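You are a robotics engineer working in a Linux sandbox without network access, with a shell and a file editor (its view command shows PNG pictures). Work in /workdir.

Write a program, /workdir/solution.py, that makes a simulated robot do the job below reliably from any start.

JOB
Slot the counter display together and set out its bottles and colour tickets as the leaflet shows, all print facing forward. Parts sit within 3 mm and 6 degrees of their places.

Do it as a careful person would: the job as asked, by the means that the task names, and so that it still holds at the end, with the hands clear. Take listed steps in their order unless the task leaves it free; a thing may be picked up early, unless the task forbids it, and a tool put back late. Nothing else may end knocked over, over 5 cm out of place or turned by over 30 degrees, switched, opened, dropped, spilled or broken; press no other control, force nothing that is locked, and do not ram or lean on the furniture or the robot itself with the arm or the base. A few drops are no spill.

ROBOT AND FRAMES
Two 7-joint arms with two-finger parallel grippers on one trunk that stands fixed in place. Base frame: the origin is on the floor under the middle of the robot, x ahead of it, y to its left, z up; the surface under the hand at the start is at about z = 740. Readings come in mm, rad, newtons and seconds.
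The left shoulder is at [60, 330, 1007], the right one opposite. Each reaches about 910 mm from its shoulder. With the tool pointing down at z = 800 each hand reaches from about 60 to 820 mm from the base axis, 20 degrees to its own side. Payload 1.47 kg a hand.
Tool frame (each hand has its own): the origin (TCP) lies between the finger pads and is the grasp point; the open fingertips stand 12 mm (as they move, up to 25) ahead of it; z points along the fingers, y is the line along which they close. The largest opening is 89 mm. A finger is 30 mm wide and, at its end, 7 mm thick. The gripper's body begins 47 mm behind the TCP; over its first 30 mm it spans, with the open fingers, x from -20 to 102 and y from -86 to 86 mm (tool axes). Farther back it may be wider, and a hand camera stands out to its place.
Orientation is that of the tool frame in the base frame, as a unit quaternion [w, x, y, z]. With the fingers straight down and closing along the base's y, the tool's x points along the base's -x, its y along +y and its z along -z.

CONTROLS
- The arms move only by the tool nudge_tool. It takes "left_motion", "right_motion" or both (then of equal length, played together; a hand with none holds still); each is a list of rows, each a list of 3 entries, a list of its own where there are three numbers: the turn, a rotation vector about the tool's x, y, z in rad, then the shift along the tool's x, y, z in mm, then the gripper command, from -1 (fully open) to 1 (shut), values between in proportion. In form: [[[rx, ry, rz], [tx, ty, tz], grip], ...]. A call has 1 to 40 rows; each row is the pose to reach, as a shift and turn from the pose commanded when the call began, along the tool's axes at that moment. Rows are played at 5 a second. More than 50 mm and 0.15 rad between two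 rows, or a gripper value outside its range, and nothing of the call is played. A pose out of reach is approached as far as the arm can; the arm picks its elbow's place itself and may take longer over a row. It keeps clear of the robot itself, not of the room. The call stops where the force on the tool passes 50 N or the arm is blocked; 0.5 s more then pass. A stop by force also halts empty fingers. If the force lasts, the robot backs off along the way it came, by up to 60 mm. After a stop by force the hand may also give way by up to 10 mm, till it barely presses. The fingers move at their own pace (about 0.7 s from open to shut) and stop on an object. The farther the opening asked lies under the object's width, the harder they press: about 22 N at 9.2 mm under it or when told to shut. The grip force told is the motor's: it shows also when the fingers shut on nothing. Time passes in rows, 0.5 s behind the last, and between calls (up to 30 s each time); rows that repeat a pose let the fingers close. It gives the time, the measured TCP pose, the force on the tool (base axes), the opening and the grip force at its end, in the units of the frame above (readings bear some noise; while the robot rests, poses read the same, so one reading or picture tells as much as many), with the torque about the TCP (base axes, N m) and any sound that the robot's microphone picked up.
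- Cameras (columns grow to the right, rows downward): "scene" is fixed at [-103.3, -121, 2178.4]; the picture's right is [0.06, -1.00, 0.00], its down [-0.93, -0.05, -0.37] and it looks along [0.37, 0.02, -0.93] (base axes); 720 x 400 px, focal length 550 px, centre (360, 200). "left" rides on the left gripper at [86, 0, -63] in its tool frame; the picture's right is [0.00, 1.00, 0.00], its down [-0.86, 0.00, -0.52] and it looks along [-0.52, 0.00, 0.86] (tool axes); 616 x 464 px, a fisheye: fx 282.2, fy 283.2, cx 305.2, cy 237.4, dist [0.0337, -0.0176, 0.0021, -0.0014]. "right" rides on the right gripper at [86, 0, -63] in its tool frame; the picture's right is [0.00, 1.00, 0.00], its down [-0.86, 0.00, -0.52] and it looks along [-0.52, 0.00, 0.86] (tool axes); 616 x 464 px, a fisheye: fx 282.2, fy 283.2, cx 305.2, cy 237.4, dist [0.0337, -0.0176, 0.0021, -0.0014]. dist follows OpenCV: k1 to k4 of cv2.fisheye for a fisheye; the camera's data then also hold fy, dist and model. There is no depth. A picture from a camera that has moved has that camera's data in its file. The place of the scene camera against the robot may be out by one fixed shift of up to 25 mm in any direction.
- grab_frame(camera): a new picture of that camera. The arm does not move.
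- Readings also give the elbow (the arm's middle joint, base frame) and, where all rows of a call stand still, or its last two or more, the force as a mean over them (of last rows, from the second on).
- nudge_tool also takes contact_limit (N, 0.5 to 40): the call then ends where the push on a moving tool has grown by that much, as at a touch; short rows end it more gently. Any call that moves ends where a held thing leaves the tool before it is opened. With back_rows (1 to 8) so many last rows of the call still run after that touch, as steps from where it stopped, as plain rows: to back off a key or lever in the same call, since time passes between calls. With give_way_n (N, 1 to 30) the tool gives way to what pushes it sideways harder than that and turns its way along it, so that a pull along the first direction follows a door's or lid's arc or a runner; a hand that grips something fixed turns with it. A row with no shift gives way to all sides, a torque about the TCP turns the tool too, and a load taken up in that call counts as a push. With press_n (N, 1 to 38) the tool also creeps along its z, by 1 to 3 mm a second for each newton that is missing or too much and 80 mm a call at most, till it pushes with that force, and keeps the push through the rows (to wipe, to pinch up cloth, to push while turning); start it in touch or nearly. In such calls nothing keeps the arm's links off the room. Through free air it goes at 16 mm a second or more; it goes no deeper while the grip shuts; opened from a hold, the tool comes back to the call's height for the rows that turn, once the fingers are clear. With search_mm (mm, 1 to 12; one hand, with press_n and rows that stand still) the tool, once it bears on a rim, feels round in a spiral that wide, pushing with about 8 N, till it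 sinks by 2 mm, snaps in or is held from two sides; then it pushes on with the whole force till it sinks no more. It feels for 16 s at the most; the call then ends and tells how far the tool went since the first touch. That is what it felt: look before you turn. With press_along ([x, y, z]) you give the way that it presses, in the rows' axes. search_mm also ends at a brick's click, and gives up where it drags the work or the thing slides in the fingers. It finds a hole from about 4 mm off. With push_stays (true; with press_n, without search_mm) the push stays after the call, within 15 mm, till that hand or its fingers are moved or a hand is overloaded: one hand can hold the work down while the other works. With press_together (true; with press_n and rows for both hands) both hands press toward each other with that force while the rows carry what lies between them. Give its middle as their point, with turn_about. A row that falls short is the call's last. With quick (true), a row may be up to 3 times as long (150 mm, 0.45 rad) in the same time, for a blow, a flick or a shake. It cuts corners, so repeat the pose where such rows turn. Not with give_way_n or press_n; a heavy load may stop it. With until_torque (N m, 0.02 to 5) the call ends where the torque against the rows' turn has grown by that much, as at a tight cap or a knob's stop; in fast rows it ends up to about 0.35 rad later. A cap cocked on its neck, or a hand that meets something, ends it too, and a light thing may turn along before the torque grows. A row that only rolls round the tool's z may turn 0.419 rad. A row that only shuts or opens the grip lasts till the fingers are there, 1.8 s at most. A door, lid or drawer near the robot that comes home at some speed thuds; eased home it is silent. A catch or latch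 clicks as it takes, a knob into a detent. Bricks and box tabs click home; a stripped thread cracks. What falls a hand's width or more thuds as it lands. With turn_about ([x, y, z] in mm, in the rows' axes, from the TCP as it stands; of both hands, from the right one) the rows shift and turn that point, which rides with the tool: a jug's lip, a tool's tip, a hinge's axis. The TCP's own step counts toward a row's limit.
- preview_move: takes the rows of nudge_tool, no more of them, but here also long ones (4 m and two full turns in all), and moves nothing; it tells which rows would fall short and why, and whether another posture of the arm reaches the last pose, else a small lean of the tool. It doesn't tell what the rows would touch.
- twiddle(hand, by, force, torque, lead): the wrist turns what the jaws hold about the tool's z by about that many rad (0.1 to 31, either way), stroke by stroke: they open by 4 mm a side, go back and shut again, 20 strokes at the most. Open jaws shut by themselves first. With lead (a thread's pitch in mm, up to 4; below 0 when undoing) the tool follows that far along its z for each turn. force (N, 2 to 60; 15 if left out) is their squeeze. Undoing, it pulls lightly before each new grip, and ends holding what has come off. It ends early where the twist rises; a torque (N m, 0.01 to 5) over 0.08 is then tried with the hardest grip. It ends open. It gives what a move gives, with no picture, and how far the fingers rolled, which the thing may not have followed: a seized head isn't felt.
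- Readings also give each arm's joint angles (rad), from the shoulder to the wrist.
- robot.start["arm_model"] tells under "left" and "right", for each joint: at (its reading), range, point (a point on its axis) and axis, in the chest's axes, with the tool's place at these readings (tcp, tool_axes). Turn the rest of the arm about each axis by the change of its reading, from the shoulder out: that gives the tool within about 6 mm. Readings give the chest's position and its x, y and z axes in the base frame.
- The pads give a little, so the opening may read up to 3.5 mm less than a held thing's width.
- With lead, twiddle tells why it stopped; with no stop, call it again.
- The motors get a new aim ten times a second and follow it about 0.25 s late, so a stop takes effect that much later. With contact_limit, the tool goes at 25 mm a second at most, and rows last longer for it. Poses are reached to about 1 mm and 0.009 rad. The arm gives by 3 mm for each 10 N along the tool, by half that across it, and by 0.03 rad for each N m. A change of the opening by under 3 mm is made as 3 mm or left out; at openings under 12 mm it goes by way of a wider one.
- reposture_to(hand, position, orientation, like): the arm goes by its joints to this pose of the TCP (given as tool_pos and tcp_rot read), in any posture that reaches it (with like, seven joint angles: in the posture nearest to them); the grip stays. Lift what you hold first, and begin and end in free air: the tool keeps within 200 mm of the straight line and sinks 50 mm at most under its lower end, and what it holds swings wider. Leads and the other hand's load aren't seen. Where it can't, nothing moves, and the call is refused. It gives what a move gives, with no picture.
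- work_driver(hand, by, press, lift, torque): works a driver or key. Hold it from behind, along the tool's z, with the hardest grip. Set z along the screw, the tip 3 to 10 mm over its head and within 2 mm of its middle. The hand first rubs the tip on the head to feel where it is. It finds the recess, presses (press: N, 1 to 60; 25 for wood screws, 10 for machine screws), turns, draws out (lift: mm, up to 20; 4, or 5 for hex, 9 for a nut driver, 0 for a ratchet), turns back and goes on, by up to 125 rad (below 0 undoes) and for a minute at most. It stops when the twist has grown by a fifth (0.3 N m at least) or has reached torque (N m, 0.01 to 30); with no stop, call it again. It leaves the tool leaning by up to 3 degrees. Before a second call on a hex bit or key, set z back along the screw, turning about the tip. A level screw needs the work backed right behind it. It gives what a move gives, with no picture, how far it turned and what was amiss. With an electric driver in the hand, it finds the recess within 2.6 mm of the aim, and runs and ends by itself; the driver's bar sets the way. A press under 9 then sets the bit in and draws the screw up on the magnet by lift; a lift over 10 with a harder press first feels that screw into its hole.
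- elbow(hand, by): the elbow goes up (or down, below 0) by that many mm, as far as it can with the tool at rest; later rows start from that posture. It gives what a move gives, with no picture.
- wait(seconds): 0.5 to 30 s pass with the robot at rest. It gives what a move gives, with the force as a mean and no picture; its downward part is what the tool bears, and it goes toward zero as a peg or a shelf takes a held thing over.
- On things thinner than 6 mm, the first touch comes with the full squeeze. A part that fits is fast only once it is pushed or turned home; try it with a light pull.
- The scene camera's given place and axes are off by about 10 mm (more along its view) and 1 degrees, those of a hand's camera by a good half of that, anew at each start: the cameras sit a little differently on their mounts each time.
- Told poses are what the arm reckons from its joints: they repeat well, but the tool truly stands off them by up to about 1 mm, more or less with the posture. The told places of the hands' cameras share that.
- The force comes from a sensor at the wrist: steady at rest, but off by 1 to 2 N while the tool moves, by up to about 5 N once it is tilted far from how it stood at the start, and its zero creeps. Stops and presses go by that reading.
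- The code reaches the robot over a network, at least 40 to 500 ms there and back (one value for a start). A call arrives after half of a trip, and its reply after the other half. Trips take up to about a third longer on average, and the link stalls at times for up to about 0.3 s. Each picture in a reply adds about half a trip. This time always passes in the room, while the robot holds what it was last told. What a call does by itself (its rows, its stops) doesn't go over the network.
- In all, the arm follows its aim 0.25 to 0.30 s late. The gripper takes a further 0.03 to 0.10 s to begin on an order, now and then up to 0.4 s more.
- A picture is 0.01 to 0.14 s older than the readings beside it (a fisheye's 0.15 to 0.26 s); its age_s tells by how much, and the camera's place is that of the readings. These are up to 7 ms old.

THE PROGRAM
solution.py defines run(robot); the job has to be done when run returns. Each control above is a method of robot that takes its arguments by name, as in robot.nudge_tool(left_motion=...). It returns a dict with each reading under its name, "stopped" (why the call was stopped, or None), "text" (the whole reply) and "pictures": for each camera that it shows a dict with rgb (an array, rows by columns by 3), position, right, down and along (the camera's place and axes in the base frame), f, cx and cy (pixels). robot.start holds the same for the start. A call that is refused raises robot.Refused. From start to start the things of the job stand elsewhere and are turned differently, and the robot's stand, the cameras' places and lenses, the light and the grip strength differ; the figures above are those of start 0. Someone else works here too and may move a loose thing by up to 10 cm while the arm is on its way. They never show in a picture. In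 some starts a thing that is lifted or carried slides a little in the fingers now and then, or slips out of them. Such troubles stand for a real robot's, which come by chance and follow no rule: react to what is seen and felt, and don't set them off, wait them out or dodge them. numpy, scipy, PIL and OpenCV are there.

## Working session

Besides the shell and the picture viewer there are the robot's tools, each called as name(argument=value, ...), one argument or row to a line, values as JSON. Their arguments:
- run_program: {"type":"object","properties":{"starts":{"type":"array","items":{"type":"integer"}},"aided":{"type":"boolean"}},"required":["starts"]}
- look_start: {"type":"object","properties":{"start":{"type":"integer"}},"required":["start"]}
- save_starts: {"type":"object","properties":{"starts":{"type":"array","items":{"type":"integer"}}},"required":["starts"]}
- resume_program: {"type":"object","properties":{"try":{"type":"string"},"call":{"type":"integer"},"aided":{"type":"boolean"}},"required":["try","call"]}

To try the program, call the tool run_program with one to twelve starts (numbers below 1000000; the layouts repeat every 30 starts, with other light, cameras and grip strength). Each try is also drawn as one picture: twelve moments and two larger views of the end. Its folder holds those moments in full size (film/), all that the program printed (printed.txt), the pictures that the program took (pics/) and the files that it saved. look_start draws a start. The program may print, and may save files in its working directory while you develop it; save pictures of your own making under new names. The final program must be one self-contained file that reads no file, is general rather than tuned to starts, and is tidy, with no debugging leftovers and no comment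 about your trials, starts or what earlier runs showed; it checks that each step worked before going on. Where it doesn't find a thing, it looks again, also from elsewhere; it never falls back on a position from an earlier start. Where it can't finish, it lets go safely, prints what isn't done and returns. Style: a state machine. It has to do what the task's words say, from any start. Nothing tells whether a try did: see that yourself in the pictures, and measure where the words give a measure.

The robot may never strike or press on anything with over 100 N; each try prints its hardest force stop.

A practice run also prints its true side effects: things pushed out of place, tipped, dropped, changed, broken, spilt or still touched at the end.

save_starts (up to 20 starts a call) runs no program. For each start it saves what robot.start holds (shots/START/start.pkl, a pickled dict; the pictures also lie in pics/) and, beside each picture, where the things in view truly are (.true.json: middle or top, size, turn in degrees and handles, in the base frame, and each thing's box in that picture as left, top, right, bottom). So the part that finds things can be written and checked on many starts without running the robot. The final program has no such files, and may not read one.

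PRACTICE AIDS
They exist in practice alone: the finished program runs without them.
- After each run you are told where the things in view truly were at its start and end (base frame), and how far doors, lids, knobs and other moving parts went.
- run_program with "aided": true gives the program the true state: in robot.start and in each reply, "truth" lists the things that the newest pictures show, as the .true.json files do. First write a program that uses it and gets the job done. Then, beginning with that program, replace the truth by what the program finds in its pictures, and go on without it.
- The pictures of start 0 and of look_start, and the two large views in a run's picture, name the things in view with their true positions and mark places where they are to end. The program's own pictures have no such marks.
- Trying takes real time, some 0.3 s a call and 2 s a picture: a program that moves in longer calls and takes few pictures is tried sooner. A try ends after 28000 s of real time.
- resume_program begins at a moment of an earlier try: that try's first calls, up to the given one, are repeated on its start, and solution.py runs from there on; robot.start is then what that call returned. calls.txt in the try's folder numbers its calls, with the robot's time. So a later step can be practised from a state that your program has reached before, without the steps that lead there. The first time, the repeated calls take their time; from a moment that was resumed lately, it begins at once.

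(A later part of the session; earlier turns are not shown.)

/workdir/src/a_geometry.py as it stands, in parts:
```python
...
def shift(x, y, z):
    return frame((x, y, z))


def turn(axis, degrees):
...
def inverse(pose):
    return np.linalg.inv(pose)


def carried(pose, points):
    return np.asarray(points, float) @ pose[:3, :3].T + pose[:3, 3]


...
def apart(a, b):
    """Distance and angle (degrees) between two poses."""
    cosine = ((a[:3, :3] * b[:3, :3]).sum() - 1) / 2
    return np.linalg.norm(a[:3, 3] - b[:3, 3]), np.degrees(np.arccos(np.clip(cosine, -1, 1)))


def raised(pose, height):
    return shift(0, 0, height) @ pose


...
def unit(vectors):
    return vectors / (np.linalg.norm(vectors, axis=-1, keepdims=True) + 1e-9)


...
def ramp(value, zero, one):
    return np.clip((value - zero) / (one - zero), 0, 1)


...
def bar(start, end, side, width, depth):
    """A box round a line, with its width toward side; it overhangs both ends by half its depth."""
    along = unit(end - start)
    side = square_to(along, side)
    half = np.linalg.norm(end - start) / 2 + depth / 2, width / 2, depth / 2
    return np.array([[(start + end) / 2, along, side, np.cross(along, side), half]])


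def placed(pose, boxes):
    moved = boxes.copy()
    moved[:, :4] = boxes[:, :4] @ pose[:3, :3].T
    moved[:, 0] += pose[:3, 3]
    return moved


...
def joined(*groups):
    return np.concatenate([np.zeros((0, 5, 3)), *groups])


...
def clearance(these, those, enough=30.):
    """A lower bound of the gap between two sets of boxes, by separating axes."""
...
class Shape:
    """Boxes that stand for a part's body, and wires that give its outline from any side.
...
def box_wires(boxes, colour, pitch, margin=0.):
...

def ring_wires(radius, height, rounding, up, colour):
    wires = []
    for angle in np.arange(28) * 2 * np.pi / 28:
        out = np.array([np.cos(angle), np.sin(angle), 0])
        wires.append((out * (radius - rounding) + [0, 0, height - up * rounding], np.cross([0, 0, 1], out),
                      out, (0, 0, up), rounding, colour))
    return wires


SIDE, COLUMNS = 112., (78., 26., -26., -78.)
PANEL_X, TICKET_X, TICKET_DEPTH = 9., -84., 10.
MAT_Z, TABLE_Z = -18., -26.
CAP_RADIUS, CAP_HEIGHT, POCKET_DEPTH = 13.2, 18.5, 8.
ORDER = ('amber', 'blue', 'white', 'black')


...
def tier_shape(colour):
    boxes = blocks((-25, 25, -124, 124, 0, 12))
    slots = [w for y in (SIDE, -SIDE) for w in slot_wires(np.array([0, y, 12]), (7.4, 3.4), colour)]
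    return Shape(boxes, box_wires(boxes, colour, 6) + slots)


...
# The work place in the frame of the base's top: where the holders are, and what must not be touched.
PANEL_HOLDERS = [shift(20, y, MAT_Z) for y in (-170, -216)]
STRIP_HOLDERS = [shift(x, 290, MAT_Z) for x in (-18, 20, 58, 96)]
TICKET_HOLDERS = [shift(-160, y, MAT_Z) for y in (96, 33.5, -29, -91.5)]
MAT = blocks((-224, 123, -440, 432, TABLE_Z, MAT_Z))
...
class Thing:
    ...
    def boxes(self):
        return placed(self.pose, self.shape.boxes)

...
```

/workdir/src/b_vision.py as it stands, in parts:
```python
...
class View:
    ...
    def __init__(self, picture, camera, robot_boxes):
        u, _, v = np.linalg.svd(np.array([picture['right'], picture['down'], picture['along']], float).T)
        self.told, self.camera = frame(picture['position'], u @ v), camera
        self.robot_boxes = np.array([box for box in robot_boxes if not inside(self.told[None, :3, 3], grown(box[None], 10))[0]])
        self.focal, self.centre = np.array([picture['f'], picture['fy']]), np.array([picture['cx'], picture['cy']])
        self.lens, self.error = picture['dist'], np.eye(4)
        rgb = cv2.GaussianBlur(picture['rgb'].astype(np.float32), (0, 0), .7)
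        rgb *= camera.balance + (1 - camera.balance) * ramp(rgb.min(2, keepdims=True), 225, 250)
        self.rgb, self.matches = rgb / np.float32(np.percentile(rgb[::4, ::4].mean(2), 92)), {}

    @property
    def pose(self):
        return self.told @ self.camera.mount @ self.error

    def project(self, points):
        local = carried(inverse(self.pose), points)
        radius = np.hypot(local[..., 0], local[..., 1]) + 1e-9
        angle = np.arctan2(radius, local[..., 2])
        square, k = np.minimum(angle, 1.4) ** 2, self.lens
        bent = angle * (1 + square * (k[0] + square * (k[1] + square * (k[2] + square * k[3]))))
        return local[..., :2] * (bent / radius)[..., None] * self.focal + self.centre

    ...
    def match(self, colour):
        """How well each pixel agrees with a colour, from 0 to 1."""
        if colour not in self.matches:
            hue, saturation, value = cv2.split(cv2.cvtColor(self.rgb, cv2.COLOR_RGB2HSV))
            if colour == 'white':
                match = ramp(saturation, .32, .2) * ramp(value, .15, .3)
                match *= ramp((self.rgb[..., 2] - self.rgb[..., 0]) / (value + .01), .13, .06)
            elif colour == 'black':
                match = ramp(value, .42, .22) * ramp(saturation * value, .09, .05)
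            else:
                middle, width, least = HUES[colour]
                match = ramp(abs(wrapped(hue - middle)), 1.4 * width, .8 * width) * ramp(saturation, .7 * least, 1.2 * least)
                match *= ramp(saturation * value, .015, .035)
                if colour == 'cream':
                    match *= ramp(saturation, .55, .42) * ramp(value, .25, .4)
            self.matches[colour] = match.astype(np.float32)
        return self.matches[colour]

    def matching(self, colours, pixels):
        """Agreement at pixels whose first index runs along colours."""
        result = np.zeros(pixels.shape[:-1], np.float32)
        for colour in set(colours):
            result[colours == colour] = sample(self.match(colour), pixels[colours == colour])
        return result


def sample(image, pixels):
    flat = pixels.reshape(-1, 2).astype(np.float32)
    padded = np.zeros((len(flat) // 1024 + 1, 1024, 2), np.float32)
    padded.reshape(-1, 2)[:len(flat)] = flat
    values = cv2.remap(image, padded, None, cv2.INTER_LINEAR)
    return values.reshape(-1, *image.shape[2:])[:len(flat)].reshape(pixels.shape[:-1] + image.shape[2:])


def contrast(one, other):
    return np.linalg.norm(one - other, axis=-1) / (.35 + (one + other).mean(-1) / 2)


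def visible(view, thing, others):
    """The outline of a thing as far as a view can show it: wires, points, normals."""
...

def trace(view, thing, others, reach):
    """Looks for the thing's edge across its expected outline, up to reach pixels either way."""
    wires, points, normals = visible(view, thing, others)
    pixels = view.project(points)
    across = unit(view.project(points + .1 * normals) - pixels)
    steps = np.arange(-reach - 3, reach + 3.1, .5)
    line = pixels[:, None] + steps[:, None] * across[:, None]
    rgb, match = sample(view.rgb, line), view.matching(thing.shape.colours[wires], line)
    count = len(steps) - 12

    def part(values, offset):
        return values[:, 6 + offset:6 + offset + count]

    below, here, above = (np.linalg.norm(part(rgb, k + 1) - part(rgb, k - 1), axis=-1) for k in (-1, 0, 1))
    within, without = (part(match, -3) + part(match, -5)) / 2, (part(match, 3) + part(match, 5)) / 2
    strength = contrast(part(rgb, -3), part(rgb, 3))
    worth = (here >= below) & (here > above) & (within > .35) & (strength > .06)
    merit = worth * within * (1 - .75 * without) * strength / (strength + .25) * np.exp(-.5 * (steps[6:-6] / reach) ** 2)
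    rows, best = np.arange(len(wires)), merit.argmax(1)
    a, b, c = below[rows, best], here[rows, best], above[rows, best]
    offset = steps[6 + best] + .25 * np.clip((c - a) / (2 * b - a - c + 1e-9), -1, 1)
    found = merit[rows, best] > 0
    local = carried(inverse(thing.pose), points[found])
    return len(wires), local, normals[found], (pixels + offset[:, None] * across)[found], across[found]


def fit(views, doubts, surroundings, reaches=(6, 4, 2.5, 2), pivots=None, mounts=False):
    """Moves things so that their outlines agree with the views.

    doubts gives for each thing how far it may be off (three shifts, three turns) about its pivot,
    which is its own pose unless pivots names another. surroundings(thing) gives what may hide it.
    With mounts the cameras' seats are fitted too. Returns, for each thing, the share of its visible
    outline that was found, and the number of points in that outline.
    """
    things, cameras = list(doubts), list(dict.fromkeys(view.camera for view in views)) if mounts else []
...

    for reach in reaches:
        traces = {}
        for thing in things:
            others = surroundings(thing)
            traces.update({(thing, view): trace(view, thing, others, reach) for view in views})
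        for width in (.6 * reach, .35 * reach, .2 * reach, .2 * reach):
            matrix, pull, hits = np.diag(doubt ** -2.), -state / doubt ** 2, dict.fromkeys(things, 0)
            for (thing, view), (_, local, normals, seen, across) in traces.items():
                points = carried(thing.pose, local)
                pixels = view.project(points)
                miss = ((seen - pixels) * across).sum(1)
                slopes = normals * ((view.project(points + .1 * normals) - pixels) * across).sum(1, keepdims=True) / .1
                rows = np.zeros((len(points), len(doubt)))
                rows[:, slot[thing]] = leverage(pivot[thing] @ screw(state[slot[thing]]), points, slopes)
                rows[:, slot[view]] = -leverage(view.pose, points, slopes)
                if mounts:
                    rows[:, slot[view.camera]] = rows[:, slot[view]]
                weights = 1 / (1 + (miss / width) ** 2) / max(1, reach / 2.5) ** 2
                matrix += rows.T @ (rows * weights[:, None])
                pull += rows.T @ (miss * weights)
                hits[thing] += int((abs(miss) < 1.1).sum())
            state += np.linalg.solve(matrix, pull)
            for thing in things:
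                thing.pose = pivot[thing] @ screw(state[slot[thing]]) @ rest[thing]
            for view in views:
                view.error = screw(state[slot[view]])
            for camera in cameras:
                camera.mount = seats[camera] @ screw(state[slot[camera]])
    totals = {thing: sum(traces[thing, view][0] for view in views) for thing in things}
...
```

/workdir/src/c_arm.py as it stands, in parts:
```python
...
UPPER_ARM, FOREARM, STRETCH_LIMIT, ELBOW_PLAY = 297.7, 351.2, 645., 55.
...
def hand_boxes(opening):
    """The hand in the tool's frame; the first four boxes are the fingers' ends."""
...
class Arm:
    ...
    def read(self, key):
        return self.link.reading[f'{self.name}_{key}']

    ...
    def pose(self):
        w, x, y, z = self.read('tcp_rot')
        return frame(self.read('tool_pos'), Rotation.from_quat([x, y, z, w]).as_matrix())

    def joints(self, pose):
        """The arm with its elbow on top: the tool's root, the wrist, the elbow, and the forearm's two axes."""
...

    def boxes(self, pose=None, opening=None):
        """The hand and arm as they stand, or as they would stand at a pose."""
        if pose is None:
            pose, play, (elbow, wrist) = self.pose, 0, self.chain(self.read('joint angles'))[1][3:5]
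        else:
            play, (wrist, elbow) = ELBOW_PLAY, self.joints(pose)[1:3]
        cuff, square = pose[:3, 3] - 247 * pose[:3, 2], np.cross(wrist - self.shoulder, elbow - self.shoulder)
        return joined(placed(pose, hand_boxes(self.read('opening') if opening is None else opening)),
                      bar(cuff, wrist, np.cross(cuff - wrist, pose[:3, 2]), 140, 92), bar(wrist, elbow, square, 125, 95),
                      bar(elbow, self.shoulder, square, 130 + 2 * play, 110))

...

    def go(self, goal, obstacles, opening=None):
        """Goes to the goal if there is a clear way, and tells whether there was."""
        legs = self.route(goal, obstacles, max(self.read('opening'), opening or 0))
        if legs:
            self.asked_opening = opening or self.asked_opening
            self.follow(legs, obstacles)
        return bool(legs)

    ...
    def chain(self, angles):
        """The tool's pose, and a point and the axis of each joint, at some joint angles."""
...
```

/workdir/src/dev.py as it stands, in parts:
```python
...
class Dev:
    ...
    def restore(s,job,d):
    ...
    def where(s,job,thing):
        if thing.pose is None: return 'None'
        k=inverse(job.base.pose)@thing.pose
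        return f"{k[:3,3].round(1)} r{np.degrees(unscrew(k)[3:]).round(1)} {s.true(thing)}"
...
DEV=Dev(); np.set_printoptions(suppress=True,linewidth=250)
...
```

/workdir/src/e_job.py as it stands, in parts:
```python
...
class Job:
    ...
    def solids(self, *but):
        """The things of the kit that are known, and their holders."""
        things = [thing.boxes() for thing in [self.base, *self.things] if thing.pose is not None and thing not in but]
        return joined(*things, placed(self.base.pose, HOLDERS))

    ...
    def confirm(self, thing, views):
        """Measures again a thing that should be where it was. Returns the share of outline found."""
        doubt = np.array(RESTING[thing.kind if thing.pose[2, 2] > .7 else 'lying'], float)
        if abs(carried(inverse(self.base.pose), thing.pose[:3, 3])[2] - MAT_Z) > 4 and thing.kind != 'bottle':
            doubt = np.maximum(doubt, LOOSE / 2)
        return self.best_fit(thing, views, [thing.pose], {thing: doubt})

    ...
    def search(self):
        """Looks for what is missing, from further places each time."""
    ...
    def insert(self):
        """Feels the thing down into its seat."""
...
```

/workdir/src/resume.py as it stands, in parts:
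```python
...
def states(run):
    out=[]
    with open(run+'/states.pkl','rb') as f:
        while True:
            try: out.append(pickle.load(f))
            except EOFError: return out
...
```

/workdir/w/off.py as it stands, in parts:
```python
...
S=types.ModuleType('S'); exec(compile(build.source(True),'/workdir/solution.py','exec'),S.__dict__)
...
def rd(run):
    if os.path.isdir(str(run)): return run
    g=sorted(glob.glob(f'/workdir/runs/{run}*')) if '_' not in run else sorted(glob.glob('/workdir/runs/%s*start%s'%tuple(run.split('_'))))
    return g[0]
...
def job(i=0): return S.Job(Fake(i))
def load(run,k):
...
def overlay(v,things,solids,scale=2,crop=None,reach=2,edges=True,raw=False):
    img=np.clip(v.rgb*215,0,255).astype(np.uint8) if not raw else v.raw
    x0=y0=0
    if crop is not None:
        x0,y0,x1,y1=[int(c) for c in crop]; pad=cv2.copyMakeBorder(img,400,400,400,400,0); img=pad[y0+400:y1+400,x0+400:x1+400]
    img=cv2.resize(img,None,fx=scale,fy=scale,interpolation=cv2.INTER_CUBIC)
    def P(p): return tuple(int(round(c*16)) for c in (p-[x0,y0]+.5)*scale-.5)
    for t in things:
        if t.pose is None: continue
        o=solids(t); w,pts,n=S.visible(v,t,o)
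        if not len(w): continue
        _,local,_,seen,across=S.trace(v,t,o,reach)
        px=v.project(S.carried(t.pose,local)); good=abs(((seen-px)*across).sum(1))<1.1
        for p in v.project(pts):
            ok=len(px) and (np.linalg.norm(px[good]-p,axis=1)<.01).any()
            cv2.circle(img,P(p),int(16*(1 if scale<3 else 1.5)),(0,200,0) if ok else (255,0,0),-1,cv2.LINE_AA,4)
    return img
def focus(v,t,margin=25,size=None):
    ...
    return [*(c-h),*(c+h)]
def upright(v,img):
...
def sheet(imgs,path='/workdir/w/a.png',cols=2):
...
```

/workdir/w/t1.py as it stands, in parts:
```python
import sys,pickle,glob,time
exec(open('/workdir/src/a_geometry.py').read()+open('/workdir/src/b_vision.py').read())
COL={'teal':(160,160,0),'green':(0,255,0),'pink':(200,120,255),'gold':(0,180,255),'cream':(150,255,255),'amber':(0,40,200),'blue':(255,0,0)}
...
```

```bash
cd /workdir/w; python - <<'E'
import off,numpy as np
from off import *
imgs=[]
for run,k,vi in [('016_3',72,0),('016_1',46,0),('016_3',2,0),('016_3',33,0),('016_7',34,0),('016_6',43,0),('016_6',43,1),('016_6',43,2),('016_6',44,0),('016_3',56,0),('016_7',55,0),('016_1',54,0)]:
    J,V,T,d=load(run,k); v=V[vi]; c=focus(v,T[0]); imgs.append(upright(v,overlay(v,T[:1],J.solids,450/(int(c[2])-int(c[0])),c)))
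sheet(imgs,cols=4)
E
```

```text
(no output)
```

View /workdir/w/a.png

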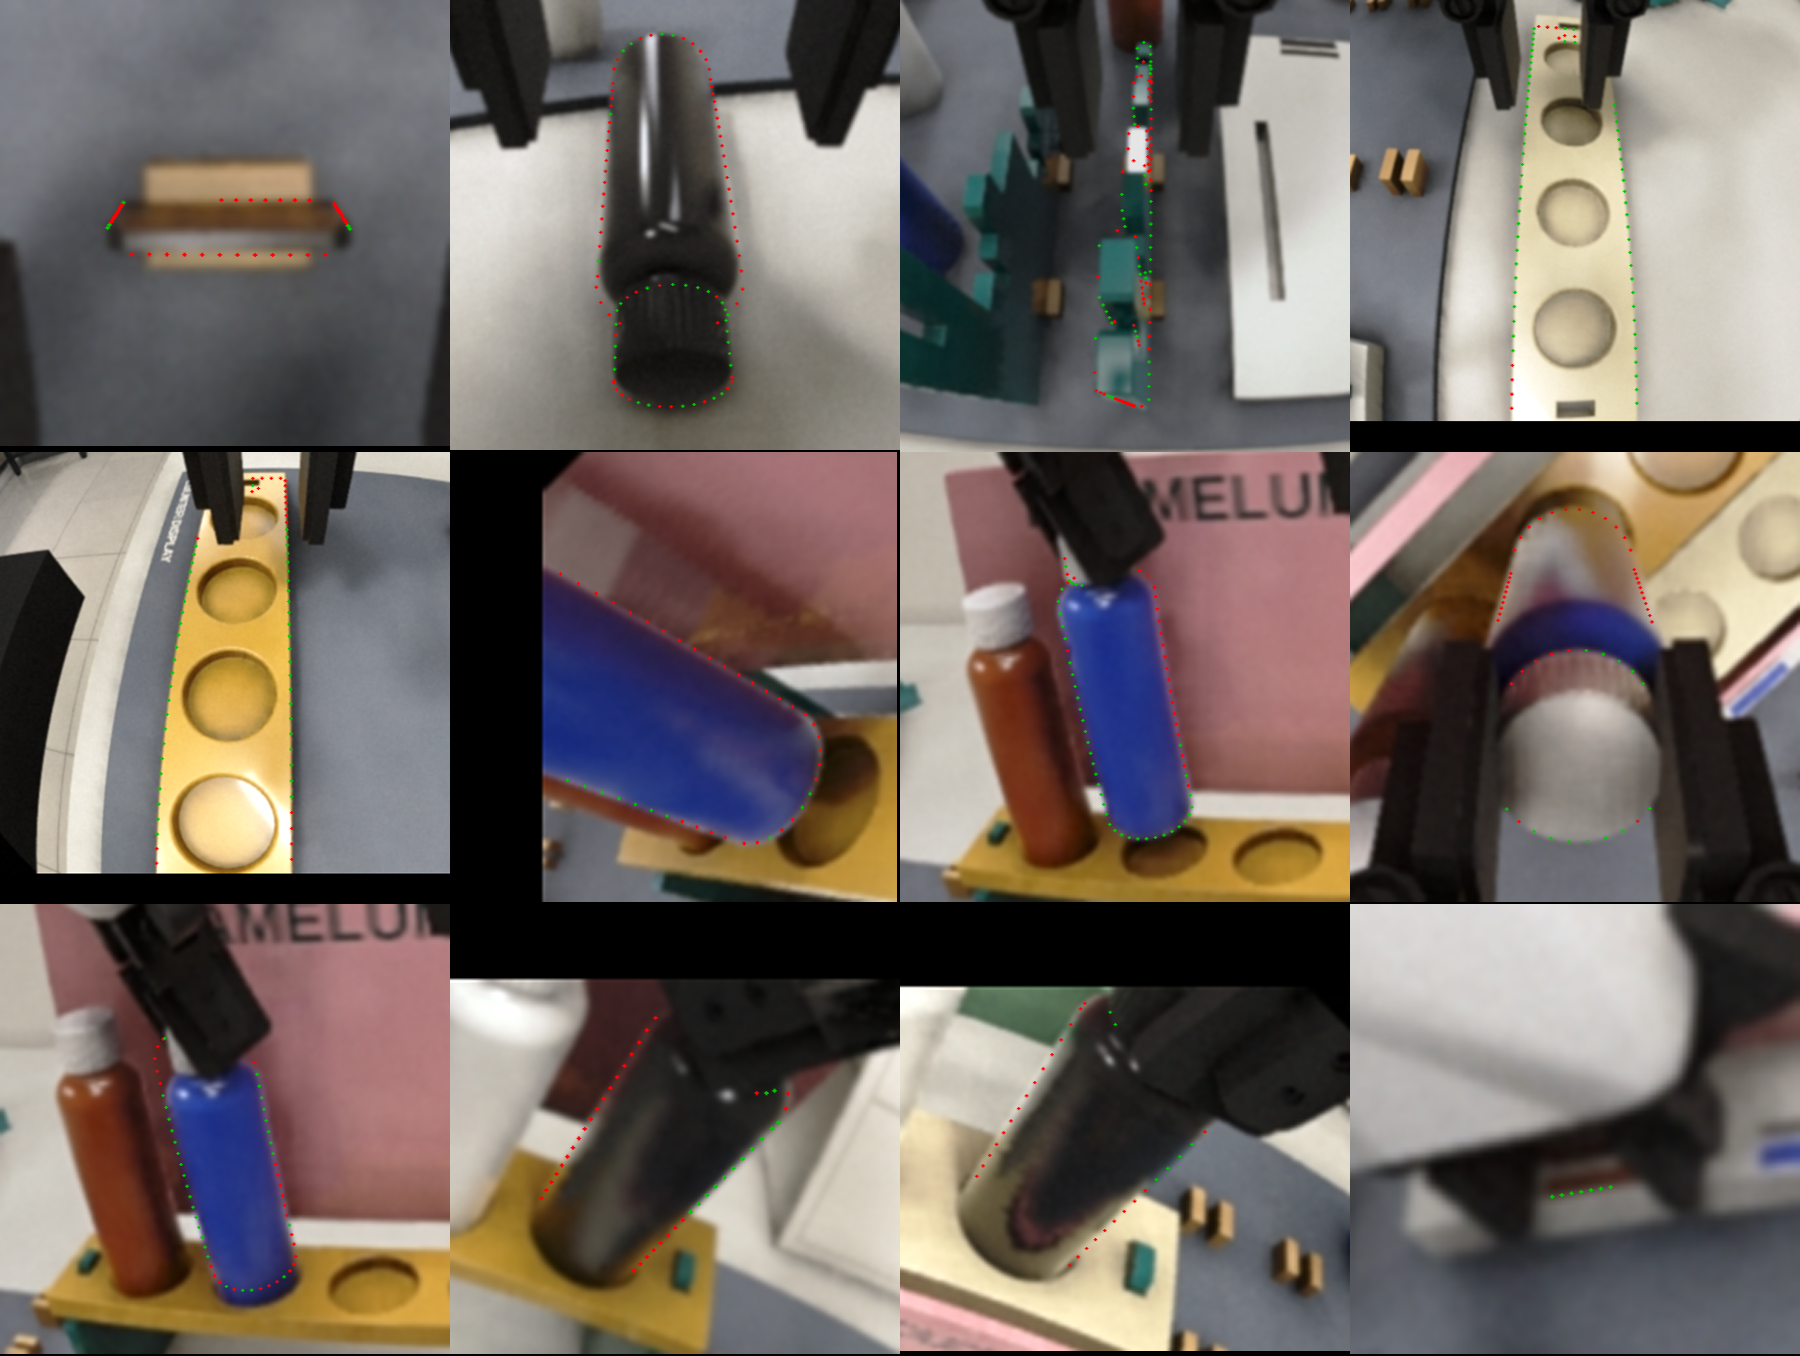

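```bash
cd /workdir; awk '($1>=80 && $1<=104)' runs/016_start3/calls.log | awk '{printf "%s %s %s %s n%s c%s %s%s%s F", $1,$2,$3,$4,$5,$6,$7,$8,$9; for(i=21;i<=28;i++) printf "%s ",$i; print ""}'; awk '$1>=169 && $1<=360' runs/016_start3/log.txt | cut -c1-150 | grep -v "  low"; awk '$1>=1900 && $1<=2066' runs/016_start0/log.txt | cut -c1-150 | grep "  low"
```

```text
80 201.0 nudge_tool left n17 cNone [657.3,-23.1,916.0] F[0.1, 0.0, 0.2] [-0.03, 0.01, 0.0] 20.0 None 
81 203.0 nudge_tool left n2 cNone [655.0,-23.7,883.7] F[-0.1, 0.0, -0.3] [0.0, -0.03, 0.0] 20.0 None 
84 206.5 nudge_tool left n5 c4 [671.1,-25.2,865.7] F[0.2, -0.2, 0.2] [0.01, 0.0, 0.01] 20.0 None 
85 208.5 nudge_tool left n6 c3 [670.6,-24.4,845.0] F[0.2, -0.4, 0.2] [0.05, 0.03, 0.02] 20.0 None 
86 210.2 nudge_tool left n4 c3 [671.6,-25.7,833.5] F[0.2, -0.1, 0.4] [0.0, 0.02, 0.0] 20.0 None 
87 212.0 nudge_tool left n4 cNone [670.1,-24.9,833.5] F[-0.3, -0.6, -0.2] [0.02, -0.04, 0.01] 6.0 None 
88 213.6 nudge_tool left n4 c10 [670.8,-24.8,847.6] F[-0.2, -0.3, -0.5] [0.05, -0.03, 0.01] 6.0 None 
89 215.0 nudge_tool left n2 cNone [671.5,-24.8,877.3] F[0.2, -0.4, -1.4] [0.06, -0.01, 0.01] 6.0 None 
90 217.6 nudge_tool left n9 cNone [660.3,256.7,879.9] F[-0.1, -1.3, 1.3] [-0.03, -0.07, 0.02] 6.8 None 
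91 218.9 nudge_tool left n3 c3 [660.8,257.4,878.5] F[1.0, 0.2, -0.4] [0.07, -0.15, -0.02] 6.0 stopped 
92 220.1 nudge_tool left n1 cNone [661.1,258.4,879.0] F[0.4, -0.7, -0.4] [0.02, -0.1, 0.02] 6.0 None 
93 221.5 nudge_tool left n3 c3 [661.7,257.5,869.5] F[0.2, -0.3, -0.7] [0.06, -0.01, 0.02] 6.0 None 
94 227.0 nudge_tool right n18 cNone [561.7,132.2,944.4] F[-0.3, 0.1, 0.0] [-0.02, -0.06, -0.03] 29.6 None 
97 233.4 nudge_tool right n17 cNone [537.9,133.3,1204.0] F[0.2, 0.1, -0.3] [0.02, -0.01, 0.01] 29.6 None 
98 236.8 nudge_tool right n9 cNone [478.6,-67.2,1127.8] F[-0.3, 0.2, 0.3] [-0.04, -0.04, 0.0] 29.6 None 
99 241.6 nudge_tool right n20 cNone [497.8,80.6,943.8] F[0.1, 0.3, -0.4] [-0.02, -0.01, -0.01] 29.6 None 
100 243.3 nudge_tool right n4 cNone [503.7,111.2,909.0] F[-0.2, 0.2, -0.1] [-0.01, -0.05, -0.02] 29.6 None 
101 245.3 nudge_tool right n2 cNone [505.0,125.4,889.7] F[-0.2, 0.3, 0.1] [-0.05, -0.05, -0.03] 29.6 None 
102 246.5 nudge_tool right n2 cNone [518.1,126.1,860.3] F[-0.1, 0.4, 0.0] [-0.03, -0.04, -0.02] 29.6 None 
 169 #67 f2 hover 1 0.35 moved [-2.1 -0.4 -0.3] [0.3 0.  0.1] [  17.6 -170.5  -18.6] r[ 0.3  0.1 -0. ] err [-0.9 -0.2  0.5] tilt 0
 169 #67 == search left side panel real 383
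 187 #77 found left side panel [0.6] [  19.8 -169.7  -18.3] r[0.2 0.  0.1] err [1.2 0.7 0.7] tilt 0
 187 #77 == approach left side panel real 402
 187 #77 plan left side panel 97 [((0.4), 'left', [20.0, 0.0, 85.0], -180, -180, 10, 0)]
 204 #83 f3 hover 1 0.46 moved [-2.1 -0.7 -0.2] [-0.   0.1 -0.1] [  17.7 -170.4  -18.6] r[0.2 0.1 0. ] err [-0.8  0.   0.5] tilt 0
 212 #87 closed 6.0 6 [-0.3, -0.6, -0.2]
 219 #91 TROUBLE the left side panel met something over its place
 219 #91 == recover left side panel real 444
 248 #104 f4 held 2 0.38 moved [  1.8  -0.2 -24.4] [ 0.1 -2.   0.1] err [-0.8 -0.2  4.1] tilt 0
 326 #159 TROUBLE the left side panel does not go in
 326 #159 == recover left side panel real 725
 355 #173 f5 held 2 0.57 moved [ 0.7  1.4 -4.1] [0.6 0.2 0.1] err [0.2 0.4 1. ] tilt 1
1908 #1108   low 7.5 [0. 0.] MET [ 0.2 -0.2 11.3] [-6. -2. -4.]
1909 #1109   low 7.8 [0. 0.] MET [ 0.3 -0.4 11.3] [-6. -2. -4.]
1913 #1112   low 7.8 [0.7 0. ] MET [ 0.8 -0.5 11.1] [ 4. -2. -3.]
1917 #1115   low 7.8 [-0.7  0. ] MET [-0.8 -0.2 10.9] [3. 0. 5.]
1921 #1118   low 7.8 [0.  0.7] MET [-0.   0.9 11. ] [ 2. -2. -3.]
1924 #1121   low 7.8 [ 0.  -0.7] MET [-0.2 -1.1 11.2] [ 2.  0. -3.]
1928 #1124   low 7.8 [0.6 0.6] MET [ 0.7  0.3 11.3] [-5.  7.  4.]
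1931 #1127   low 7.8 [ 0.6 -0.6] MET [ 1.1 -0.6 11.2] [ 3. -2.  5.]
1935 #1130   low 7.8 [-0.6  0.6] MET [-1.2  0.5 11.1] [ 4.  0. -3.]
1938 #1133   low 7.8 [-0.6 -0.6] MET [ 0.1 -1.2 11.3] [-4.  0. -4.]
1942 #1136   low 7.8 [1.4 0. ] MET [ 1.   0.2 11.1] [-5. -2.  4.]
1946 #1139   low 7.8 [-1.4  0. ] MET [-0.8 -0.6 11.1] [ 4.  0. -5.]
1949 #1142   low 7.8 [0.  1.4] MET [ 0.1  1.3 11.3] [5. 0. 4.]
1953 #1145   low 7.8 [ 0.  -1.4] MET [ 0.6 -1.1 11. ] [-3.  0.  7.]
1957 #1148   low 7.8 [2.1 0. ] MET [ 2.6 -0.1 11.1] [-4.  0. -4.]
1961 #1151   low 7.8 [-2.1  0. ] MET [-2.2 -0.1 10.6] [7. 0. 6.]
1965 #1154   low 7.8 [0.  2.1] MET [-0.2  1.7 11. ] [-4.  0. -4.]
1969 #1157   low 7.8 [ 0.  -2.1] MET [ 0.4 -2.4 10.9] [-4. -2. -4.]
2065 #1204   low -2.5 [0. 0.] MET [-0.  -0.  -1.7] [2. 3. 1.]
```

```bash
cd /workdir/w; python - <<'E'
import off,numpy as np
from off import *
imgs=[]
for run,k,vi in [('016_3',4,0),('016_3',4,1),('016_0',51,0),('016_0',51,1),('016_0',80,0),('016_0',80,1),('016_0',80,2),('016_0',81,0),('016_1',3,0),('016_1',15,1),('016_1',55,0),('016_1',55,1)]:
    J,V,T,d=load(run,k); v=V[vi]; c=focus(v,T[0],40); imgs.append(upright(v,overlay(v,T[:1],J.solids,450/(int(c[2])-int(c[0])),c)))
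sheet(imgs,cols=4)
E
```

```text
(no output)
```

View /workdir/w/a.png

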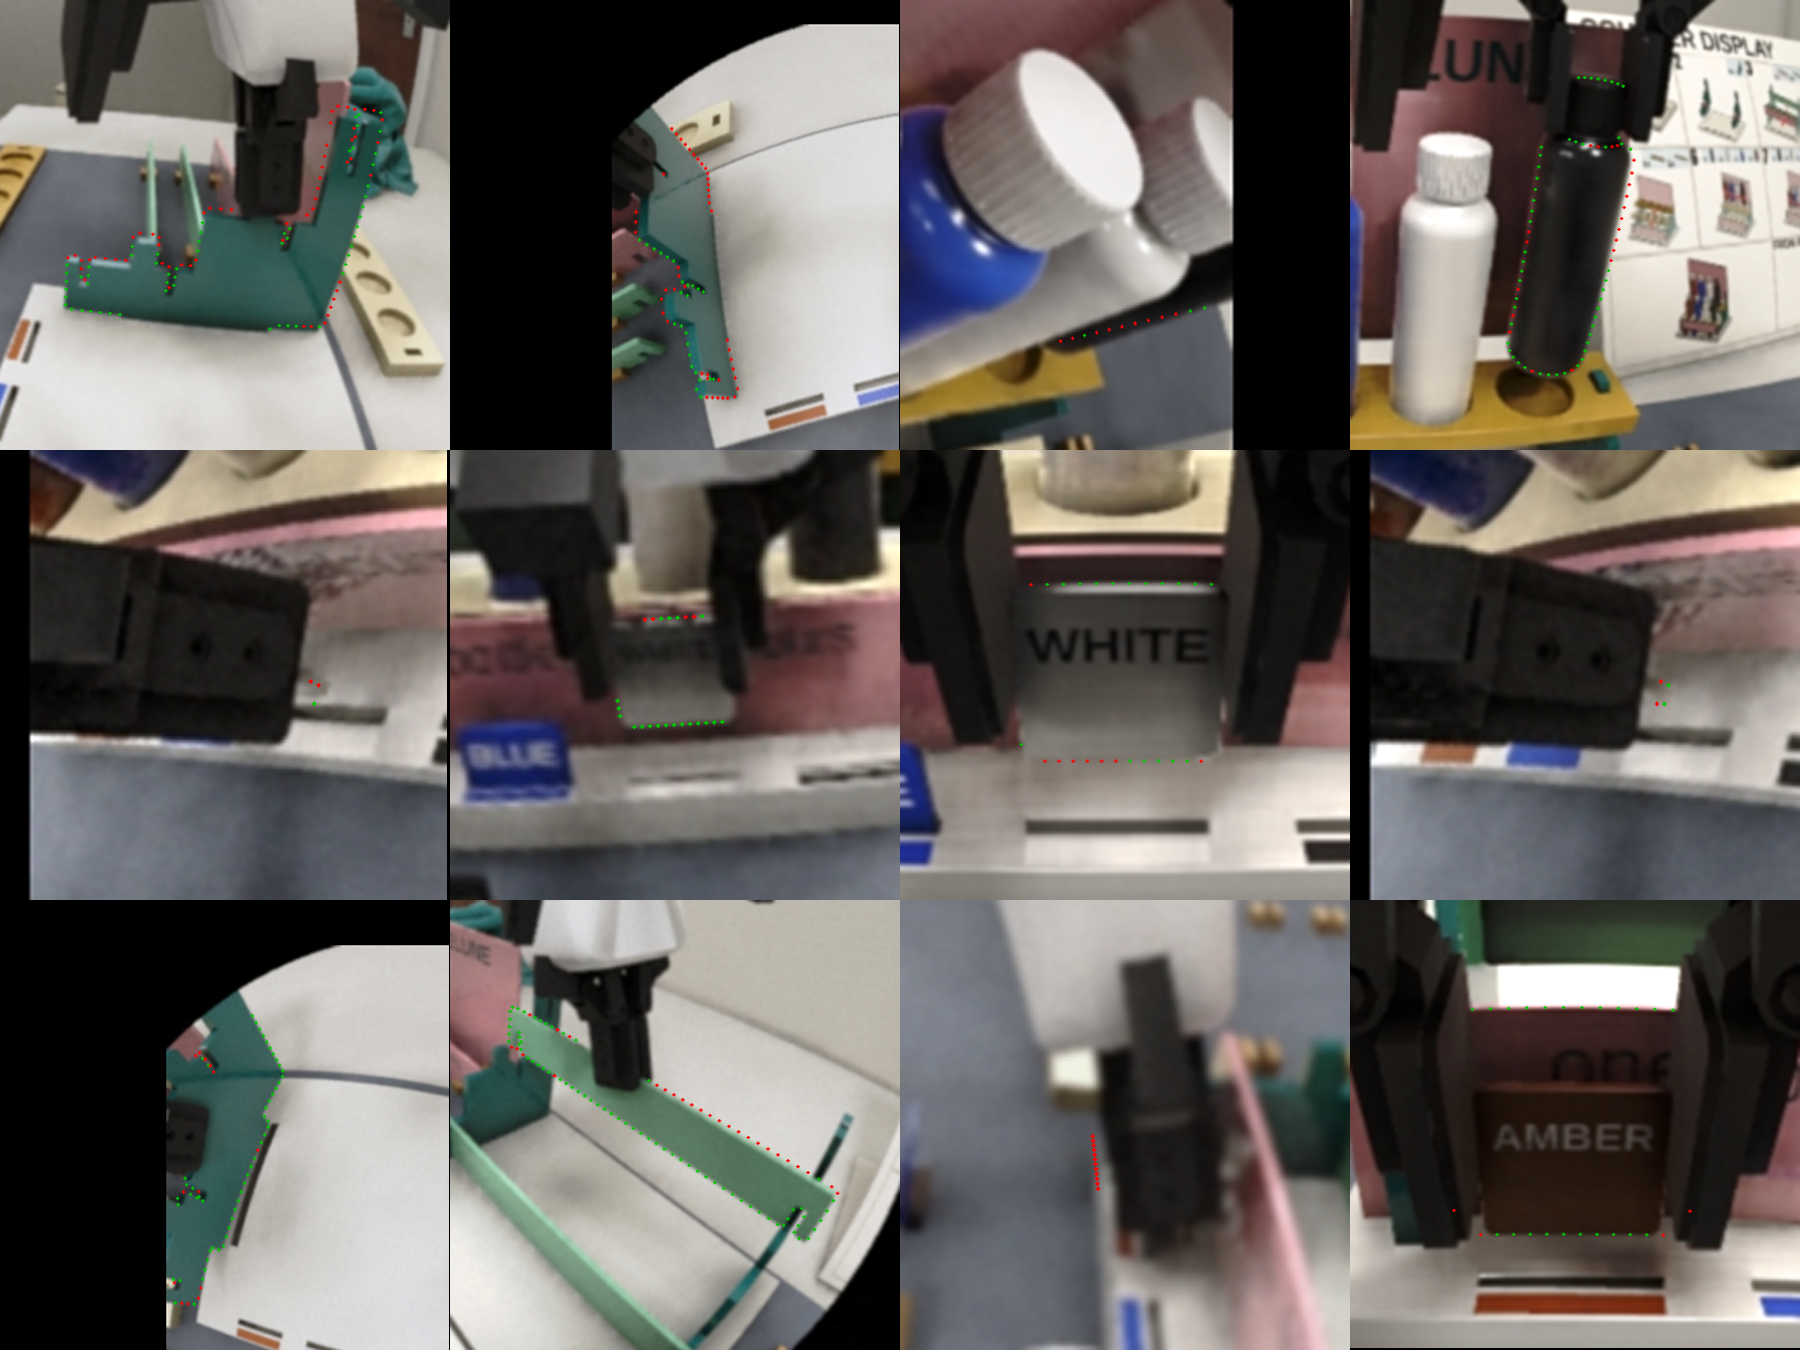

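```bash
cd /workdir
cp -r src src_016
python - <<'E'
import re
p='/workdir/src/a_geometry.py'; s=open(p).read()
s=s.replace("PANEL_X, TICKET_X, TICKET_DEPTH = 9., -84., 10.","PANEL_X, TICKET_X, TICKET_DEPTH = 9., -84., 12.")
s=s.replace("""CAP_RADIUS, CAP_HEIGHT, POCKET_DEPTH = 13.2, 18.5, 8.
""","""CAP_RADIUS, CAP_HEIGHT, POCKET_DEPTH = 13.2, 18.5, 8.
POCKET_RADIUS = {'cream': 17., 'gold': 19.5}
""")
s=s.replace("""    return Shape(boxes, box_wires(boxes, colour, 6) + slots)
""","""    pockets = [((0, y, 12) - out * POCKET_RADIUS[colour], along, out, out, 0, colour)
               for y in COLUMNS for out, along in compass(14)]
    return Shape(boxes, box_wires(boxes, colour, 8) + slots + pockets)
""")
s=s.replace("""def ring_wires(radius, height, rounding, up, colour):
    wires = []
    for angle in np.arange(28) * 2 * np.pi / 28:
        out = np.array([np.cos(angle), np.sin(angle), 0])
        wires.append((out * (radius - rounding) + [0, 0, height - up * rounding], np.cross([0, 0, 1], out),
                      out, (0, 0, up), rounding, colour))
    return wires
""","""def compass(count):
    \"\"\"Level directions all round, each with the one square to it.\"\"\"
    return [turn('z', 360 * k / count)[:3, :2].T for k in range(count)]


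def ring_wires(radius, height, rounding, up, colour):
    return [(out * (radius - rounding) + [0, 0, height - up * rounding], along, out, (0, 0, up), rounding, colour)
            for out, along in compass(28)]
""")
s=s.replace("PANEL_HOLDERS = [shift(20, y, MAT_Z) for y in (-170, -216)]","PANEL_HOLDERS = [shift(19.5, y, MAT_Z) for y in (-170, -216)]")
s=s.replace("for x in (-18, 20, 58, 96)]","for x in (-18.4, 19.6, 57.6, 95.6)]")
s=s.replace("[shift(-160, y, MAT_Z) for y in (96, 33.5, -29, -91.5)]","[shift(-160.4, y, MAT_Z) for y in (96, 32, -32, -96)]")
open(p,'w').write(s)

p='/workdir/src/b_vision.py'; s=open(p).read()
s=s.replace("""        rgb = cv2.GaussianBlur(picture['rgb'].astype(np.float32), (0, 0), .7)
        rgb *= camera.balance + (1 - camera.balance) * ramp(rgb.min(2, keepdims=True), 225, 250)
        self.rgb, self.matches = rgb / np.float32(np.percentile(rgb[::4, ::4].mean(2), 92)), {}
""","""        rgb = cv2.GaussianBlur(picture['rgb'].astype(np.float32), (0, 0), .7)
        clipped = ramp(rgb, 232, 250)
        rgb *= camera.balance
        rgb += (rgb.max(2, keepdims=True) - rgb) * clipped
        self.rgb, self.matches = rgb / np.float32(np.percentile(rgb[::4, ::4].mean(2), 92)), {}
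        self.glare = clipped.max(2)
""")
s=s.replace("""                if colour == 'cream':
                    match *= ramp(saturation, .55, .42) * ramp(value, .25, .4)
""","""                if colour == 'cream':
                    match = np.maximum(match * ramp(value, .25, .4), .7 * self.glare) * ramp(saturation, .55, .42)
""")
a=s.index("def trace("); b=s.index("def fit(")
s=s[:a]+'''def trace(view, thing, others, reach):
    """Looks for the thing's edge across its expected outline, up to reach steps either way.

    A step is a pixel, or more where the thing is near or round. Edges that have the thing's colour
    inside are preferred, but others count too, since glossy faces mirror what is near them.
    """
    wires, points, normals = visible(view, thing, others)
    pixels, colours, radius = view.project(points), thing.shape.colours[wires], thing.shape.radius[wires, None]
    per_mm = (view.project(points + .1 * normals) - pixels) / .1
    size = np.clip(np.linalg.norm(per_mm, axis=1, keepdims=True) * np.where(radius > 3, .9, .45), 1, 2.2)
    across, steps = unit(per_mm), np.arange(-reach - 3, reach + 3.1, .5)
    line = pixels[:, None] + steps[:, None] * (across * size)[:, None]
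    rgb, match = sample(view.rgb, line), view.matching(colours, line)
    deep = view.matching(colours, view.project(points - np.minimum(radius, 8) * normals))[:, None] * (radius > 3)

    def part(values, offset):
        return values[:, 6 + offset:len(steps) - 6 + offset]

    below, here, above = (np.linalg.norm(part(rgb, k + 1) - part(rgb, k - 1), axis=-1) for k in (-1, 0, 1))
    within, without = np.maximum(part(match, -3) + part(match, -5), 1.2 * deep) / 2, (part(match, 3) + part(match, 5)) / 2
    strength = contrast(part(rgb, -3), part(rgb, 3))
    worth = (here >= below) & (here > above) & (strength > np.where(within > .35, .06, .1))
    merit = worth * np.maximum(within * (1 - .75 * without), .15) * strength / (strength + .25) * np.exp(-.5 * (steps[6:-6] / reach) ** 2)
    rows, best = np.arange(len(wires)), merit.argmax(1)
    a, b, c = below[rows, best], here[rows, best], above[rows, best]
    offset = steps[6 + best] + .25 * np.clip((c - a) / (2 * b - a - c + 1e-9), -1, 1)
    found, trust = merit[rows, best] > 0, np.where(within[rows, best] > .35, 1, .5)
    edges = carried(inverse(thing.pose), points), normals, pixels + offset[:, None] * across * size, across / size, trust
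    return len(wires), *(values[found] for values in edges)


'''+s[b:]
s=s.replace("for (thing, view), (_, local, normals, seen, across) in traces.items():","for (thing, view), (_, local, normals, seen, across, trust) in traces.items():")
s=s.replace("weights = 1 / (1 + (miss / width) ** 2)","weights = trust / (1 + (miss / width) ** 2)")
s=s.replace("hits[thing] += int((abs(miss) < 1.1).sum())","hits[thing] += trust[abs(miss) < 1.1].sum()")
open(p,'w').write(s)
p='/workdir/w/off.py'; s=open(p).read()
s=s.replace("_,local,_,seen,across=S.trace","_,local,_,seen,across,trust=S.trace")
open(p,'w').write(s)
E
cat > w/bench.py <<'E'
"""python bench.py TAG runs... : redo fits offline against the truth in the logs"""
import sys,re,glob,pickle,numpy as np,off,time
from off import *
sys.path.insert(0,'/workdir/src'); import resume
def cases(run,tags):
    d=rd(run); St=resume.states(d)
    for l in open(d+'/log.txt'):
        m=re.match(r'\s*\d+ #\d+ f(\d+) (\w+) (\d) ([\d.]+) moved',l)
        if not m or m.group(2) not in tags: continue
        k=int(m.group(1)); st=[s for s in St if s['k']<k][-1]
        J,V,T,D=load(run,k); keep={t:t.pose for t in [J.base,*J.things]}
        cams=[dict(vars(a.camera)) for a in J.arms]
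        try: S.DEV.restore(J,st)
        except Exception as e: print('restore',e)
        for t,p in keep.items(): t.pose=p
        t=T[0]; e=re.search(r'err \[(.*?)\] tilt (\d+)',l); truth=None
        if e: 
            err=np.array(e.group(1).split(),float)
            if abs(err).max()<25 and t.kind!='ticket': truth=S.carried(t.pose,(0,0,t.shape.height/2))-err
        old=t.pose; t.pose=D['extra']
        if J.grasp is None or st['state']=='approach': pass
        yield dict(run=run,k=k,tag=m.group(2),state=st['state'],J=J,V=V,t=t,truth=truth,tilt=int(e.group(2)) if e else None,old=old,share=float(m.group(4)),before=D['extra'])
def err(c,pose):
    if c['truth'] is None: return None
    return S.carried(pose,(0,0,c['t'].shape.height/2))-c['truth']
def fmt(e): return '      -       ' if e is None else ' '.join(f'{x:4.1f}' for x in e)
E
cat > w/b1.py <<'E'
from bench import *
rng=np.random.default_rng(0); R={}
for run in sys.argv[1:]:
    for c in cases(run,('hover',)):
        J,V,t=c['J'],c['V'],c['t']; sh=J.confirm(t,V); e=err(c,t.pose); eo=err(c,c['old']); neg=[]
        for _ in range(2):
            a=rng.uniform(0,6.3); r=rng.uniform(35,100); t.pose=S.shift(r*np.cos(a),r*np.sin(a),0)@c['before']
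            if t.kind in('bottle','tier') and S.clearance(t.boxes(),J.solids(t))>-1:
                s=J.confirm(t,V); neg.append(round(s,2)) if S.apart(t.pose,c['before'])[0]>15 else 0
        key=t.kind+(' '+t.colour if t.kind in('bottle','ticket','tier') else '')
        R.setdefault(key,[]).append((c['share'],sh,0 if e is None else abs(e).max(),0 if eo is None else abs(eo).max(),max(neg,default=0)))
        if sh<.45 or e is not None and abs(e).max()>2 or max(neg,default=0)>.35: print(run,c['k'],t.name,c['share'],round(sh,2),fmt(eo),'|',fmt(e),neg)
for k,v in sorted(R.items()):
    v=np.array(v); print(f'{k:14s} n{len(v):2d} old {v[:,0].min():.2f}/{v[:,0].mean():.2f} new {v[:,1].min():.2f}/{v[:,1].mean():.2f} err old {v[:,3].mean():.1f}/{v[:,3].max():.1f} new {v[:,2].mean():.1f}/{v[:,2].max():.1f} neg {v[:,4].max():.2f}')
E
cd w; time python b1.py 016_0 016_1 016_3 016_6 016_7 016_8
```

```text
016_0 6 right side panel 0.55 0.72 -1.6 -0.1 -1.1 | -2.0 -0.2 -1.2 []
016_1 47 tall black bottle 0.31 0.67  0.4  3.4 -1.0 |  0.1  4.2 -2.8 [np.float64(0.1)]
016_1 50 tall black bottle 0.25 0.45 -0.9 -1.4 -0.1 | -1.7 -4.8  3.0 [np.float64(0.02), np.float64(0.01)]
016_1 51 tall black bottle 0.33 0.57 -1.5 -3.2 -0.4 | -1.6 -3.3 -0.3 [np.float64(0.03), np.float64(0.05)]
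016_3 28 header sign 0.68 0.81 -0.4  2.2  1.2 | -0.4  2.2  1.2 []
016_3 32 cream tier 0.73 0.49 -0.4 -14.4 -0.1 | -0.4 -12.7 -0.2 [np.float64(0.13), np.float64(0.0)]
016_3 33 cream tier 0.78 0.52 -0.2 -14.4 -0.2 | -0.2 -13.2 -0.3 [np.float64(0.0), np.float64(0.0)]
016_3 34 cream tier 0.64 0.46 -0.4 -13.8 -0.1 | -0.5 -14.2 -0.0 [np.float64(0.18), np.float64(0.11)]
016_3 35 cream tier 0.62 0.43 -0.6 -13.7  0.2 | -0.7 -13.5  0.4 [np.float64(0.09)]
016_3 36 cream tier 0.62 0.48  0.4 -14.0  0.4 |  0.4 -14.9  0.3 [np.float64(0.16)]
016_3 37 cream tier 0.7 0.49 -1.1 -14.3  0.0 | -1.1 -13.2 -0.1 [np.float64(0.0), np.float64(0.18)]
016_3 72 black ticket 0.1 0.3       -        |       -        []
016_3 73 black ticket 0.06 0.32       -        |       -        []
016_3 74 black ticket 0.08 0.34       -        |       -        []
016_7 6 right side panel 0.47 0.66 -2.1 -0.3  0.5 | -2.2 -0.3  0.5 []
016_7 10 middle rail 0.91 0.93 -0.7 -2.1  0.8 | -0.7 -2.1  0.8 []
016_7 22 front sign 0.85 0.89 -0.6 -2.6  0.9 | -0.6 -2.6  0.9 []
016_7 26 header sign 0.66 0.79 -0.7 -2.2  1.4 | -0.7 -2.1  1.4 []
016_7 35 gold tier 0.62 0.5 -0.7 -7.1  0.6 | -0.7 -4.4  0.4 [np.float64(0.08)]
016_7 36 gold tier 0.62 0.48 -0.8 -7.2  0.5 | -0.8 -6.8  0.4 [np.float64(0.09)]
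016_7 37 gold tier 0.72 0.59 -0.1 -8.4 -0.1 | -0.2 -3.9  0.6 [np.float64(0.1), np.float64(0.13)]
016_7 38 gold tier 0.72 0.57  0.0 -8.6 -0.4 | -0.1 -5.1  0.3 [np.float64(0.48), np.float64(0.12)]
016_7 39 gold tier 0.72 0.59  0.0 -8.3 -0.4 | -0.0 -6.7 -0.2 [np.float64(0.09), np.float64(0.09)]
016_7 40 gold tier 0.7 0.66 -0.2 -8.2 -0.2 | -0.2 -4.7 -0.3 [np.float64(0.11), np.float64(0.16)]
bottle amber   n 9 old 0.48/0.57 new 0.61/0.70 err old 1.1/1.6 new 1.0/1.7 neg 0.14
bottle black   n14 old 0.25/0.47 new 0.45/0.65 err old 1.5/3.4 new 1.9/4.8 neg 0.18
bottle blue    n 9 old 0.48/0.67 new 0.61/0.74 err old 1.1/1.6 new 1.1/1.7 neg 0.18
bottle white   n 8 old 0.58/0.74 new 0.59/0.77 err old 1.0/1.8 new 0.9/1.8 neg 0.20
panel          n13 old 0.35/0.55 new 0.51/0.68 err old 1.3/2.1 new 1.3/2.2 neg 0.00
strip          n30 old 0.54/0.79 new 0.59/0.83 err old 1.3/2.6 new 1.3/2.6 neg 0.00
ticket amber   n 6 old 0.76/0.78 new 0.81/0.81 err old 0.0/0.0 new 0.0/0.0 neg 0.00
ticket black   n 8 old 0.06/0.52 new 0.30/0.63 err old 0.0/0.0 new 0.0/0.0 neg 0.00
ticket blue    n 6 old 0.79/0.81 new 0.80/0.81 err old 0.0/0.0 new 0.0/0.0 neg 0.00
ticket white   n 5 old 0.70/0.73 new 0.76/0.79 err old 0.0/0.0 new 0.0/0.0 neg 0.00
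tier cream     n10 old 0.62/0.74 new 0.43/0.64 err old 8.8/14.4 new 8.6/14.9 neg 0.18
tier gold      n12 old 0.61/0.67 new 0.48/0.68 err old 4.9/8.6 new 3.1/6.8 neg 0.48
real	0m19.999s
user	0m19.475s
sys	0m0.412s
```

```bash
cd /workdir; python - <<'E'
p='/workdir/src/c_arm.py'; s=open(p).read()
a=s.index("    def boxes(self, pose=None, opening=None):"); b=s.index("    def go(self")
s=s[:a]+'''    def links(self, tool, wrist, elbow, play=0.):
        """Boxes round the wrist, the forearm, the upper arm, and the elbow's housing, which stands out to the side."""
        cuff, out = tool[:3, 3] - 247 * tool[:3, 2], self.side * unit(np.cross(elbow - self.shoulder, wrist - self.shoulder))
        housing = elbow + out * (68 + play / 2)
        return joined(bar(cuff, wrist, np.cross(cuff - wrist, tool[:3, 2]), 140, 92), bar(wrist, elbow, out, 125, 95),
                      bar(elbow, self.shoulder, out, 130 + 2 * play, 110), bar(housing, housing + .2 * (wrist - elbow), out, 136 + play, 96))

    def links_at(self, angles):
        tool, points, _ = self.chain(angles)
        return self.links(tool, points[4], points[3])

    def boxes(self, pose=None, opening=None):
        """The hand and arm as they stand, or as they would stand at a pose."""
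        links = self.links_at(self.read('joint angles')) if pose is None else self.links(pose, *self.joints(pose)[1:3], ELBOW_PLAY)
        return joined(placed(self.pose if pose is None else pose, hand_boxes(self.read('opening') if opening is None else opening)), links)

    def gap(self, pose, obstacles, opening=None, some=slice(None)):
        """The room that the arm, or some of its boxes, would have at a pose; a load may hang lower by its sag."""
        load = [placed(raised(pose, -sag) @ inverse(self.grip), self.load.shape.boxes) for sag in (0, self.sag)] if self.load else []
        return clearance(joined(self.boxes(pose, opening)[some], *load), obstacles)

'''+s[b:]
open(p,'w').write(s)
E
cd w; python - <<'E'
from off import *
imgs=[]
for i in (0,2,4,9):
    J=job(i); p=J.link.robot.start['pictures']['scene']; img=cv2.resize(p['rgb'],None,fx=1.25,fy=1.25)
    R=np.array([p['right'],p['down'],p['along']]); 
    def P(x): l=R@(x-np.array(p['position'])); return tuple(int(c) for c in (l[:2]/l[2]*p['f']+[p['cx'],p['cy']])*1.25)
    for a in J.arms:
        for n,b in enumerate(a.boxes()[-4:]):
            C={s:b[0]+(np.array(s)*b[4])@b[1:4] for s in S.itertools.product((-1,1),repeat=3)}
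            for s in C:
                for t in C:
                    if sum(x!=y for x,y in zip(s,t))==1: cv2.line(img,P(C[s]),P(C[t]),[(255,0,0),(0,160,0),(0,0,255),(255,0,255)][n],1)
    imgs.append(img)
sheet(imgs,cols=2)
E
```

```text
(no output)
```

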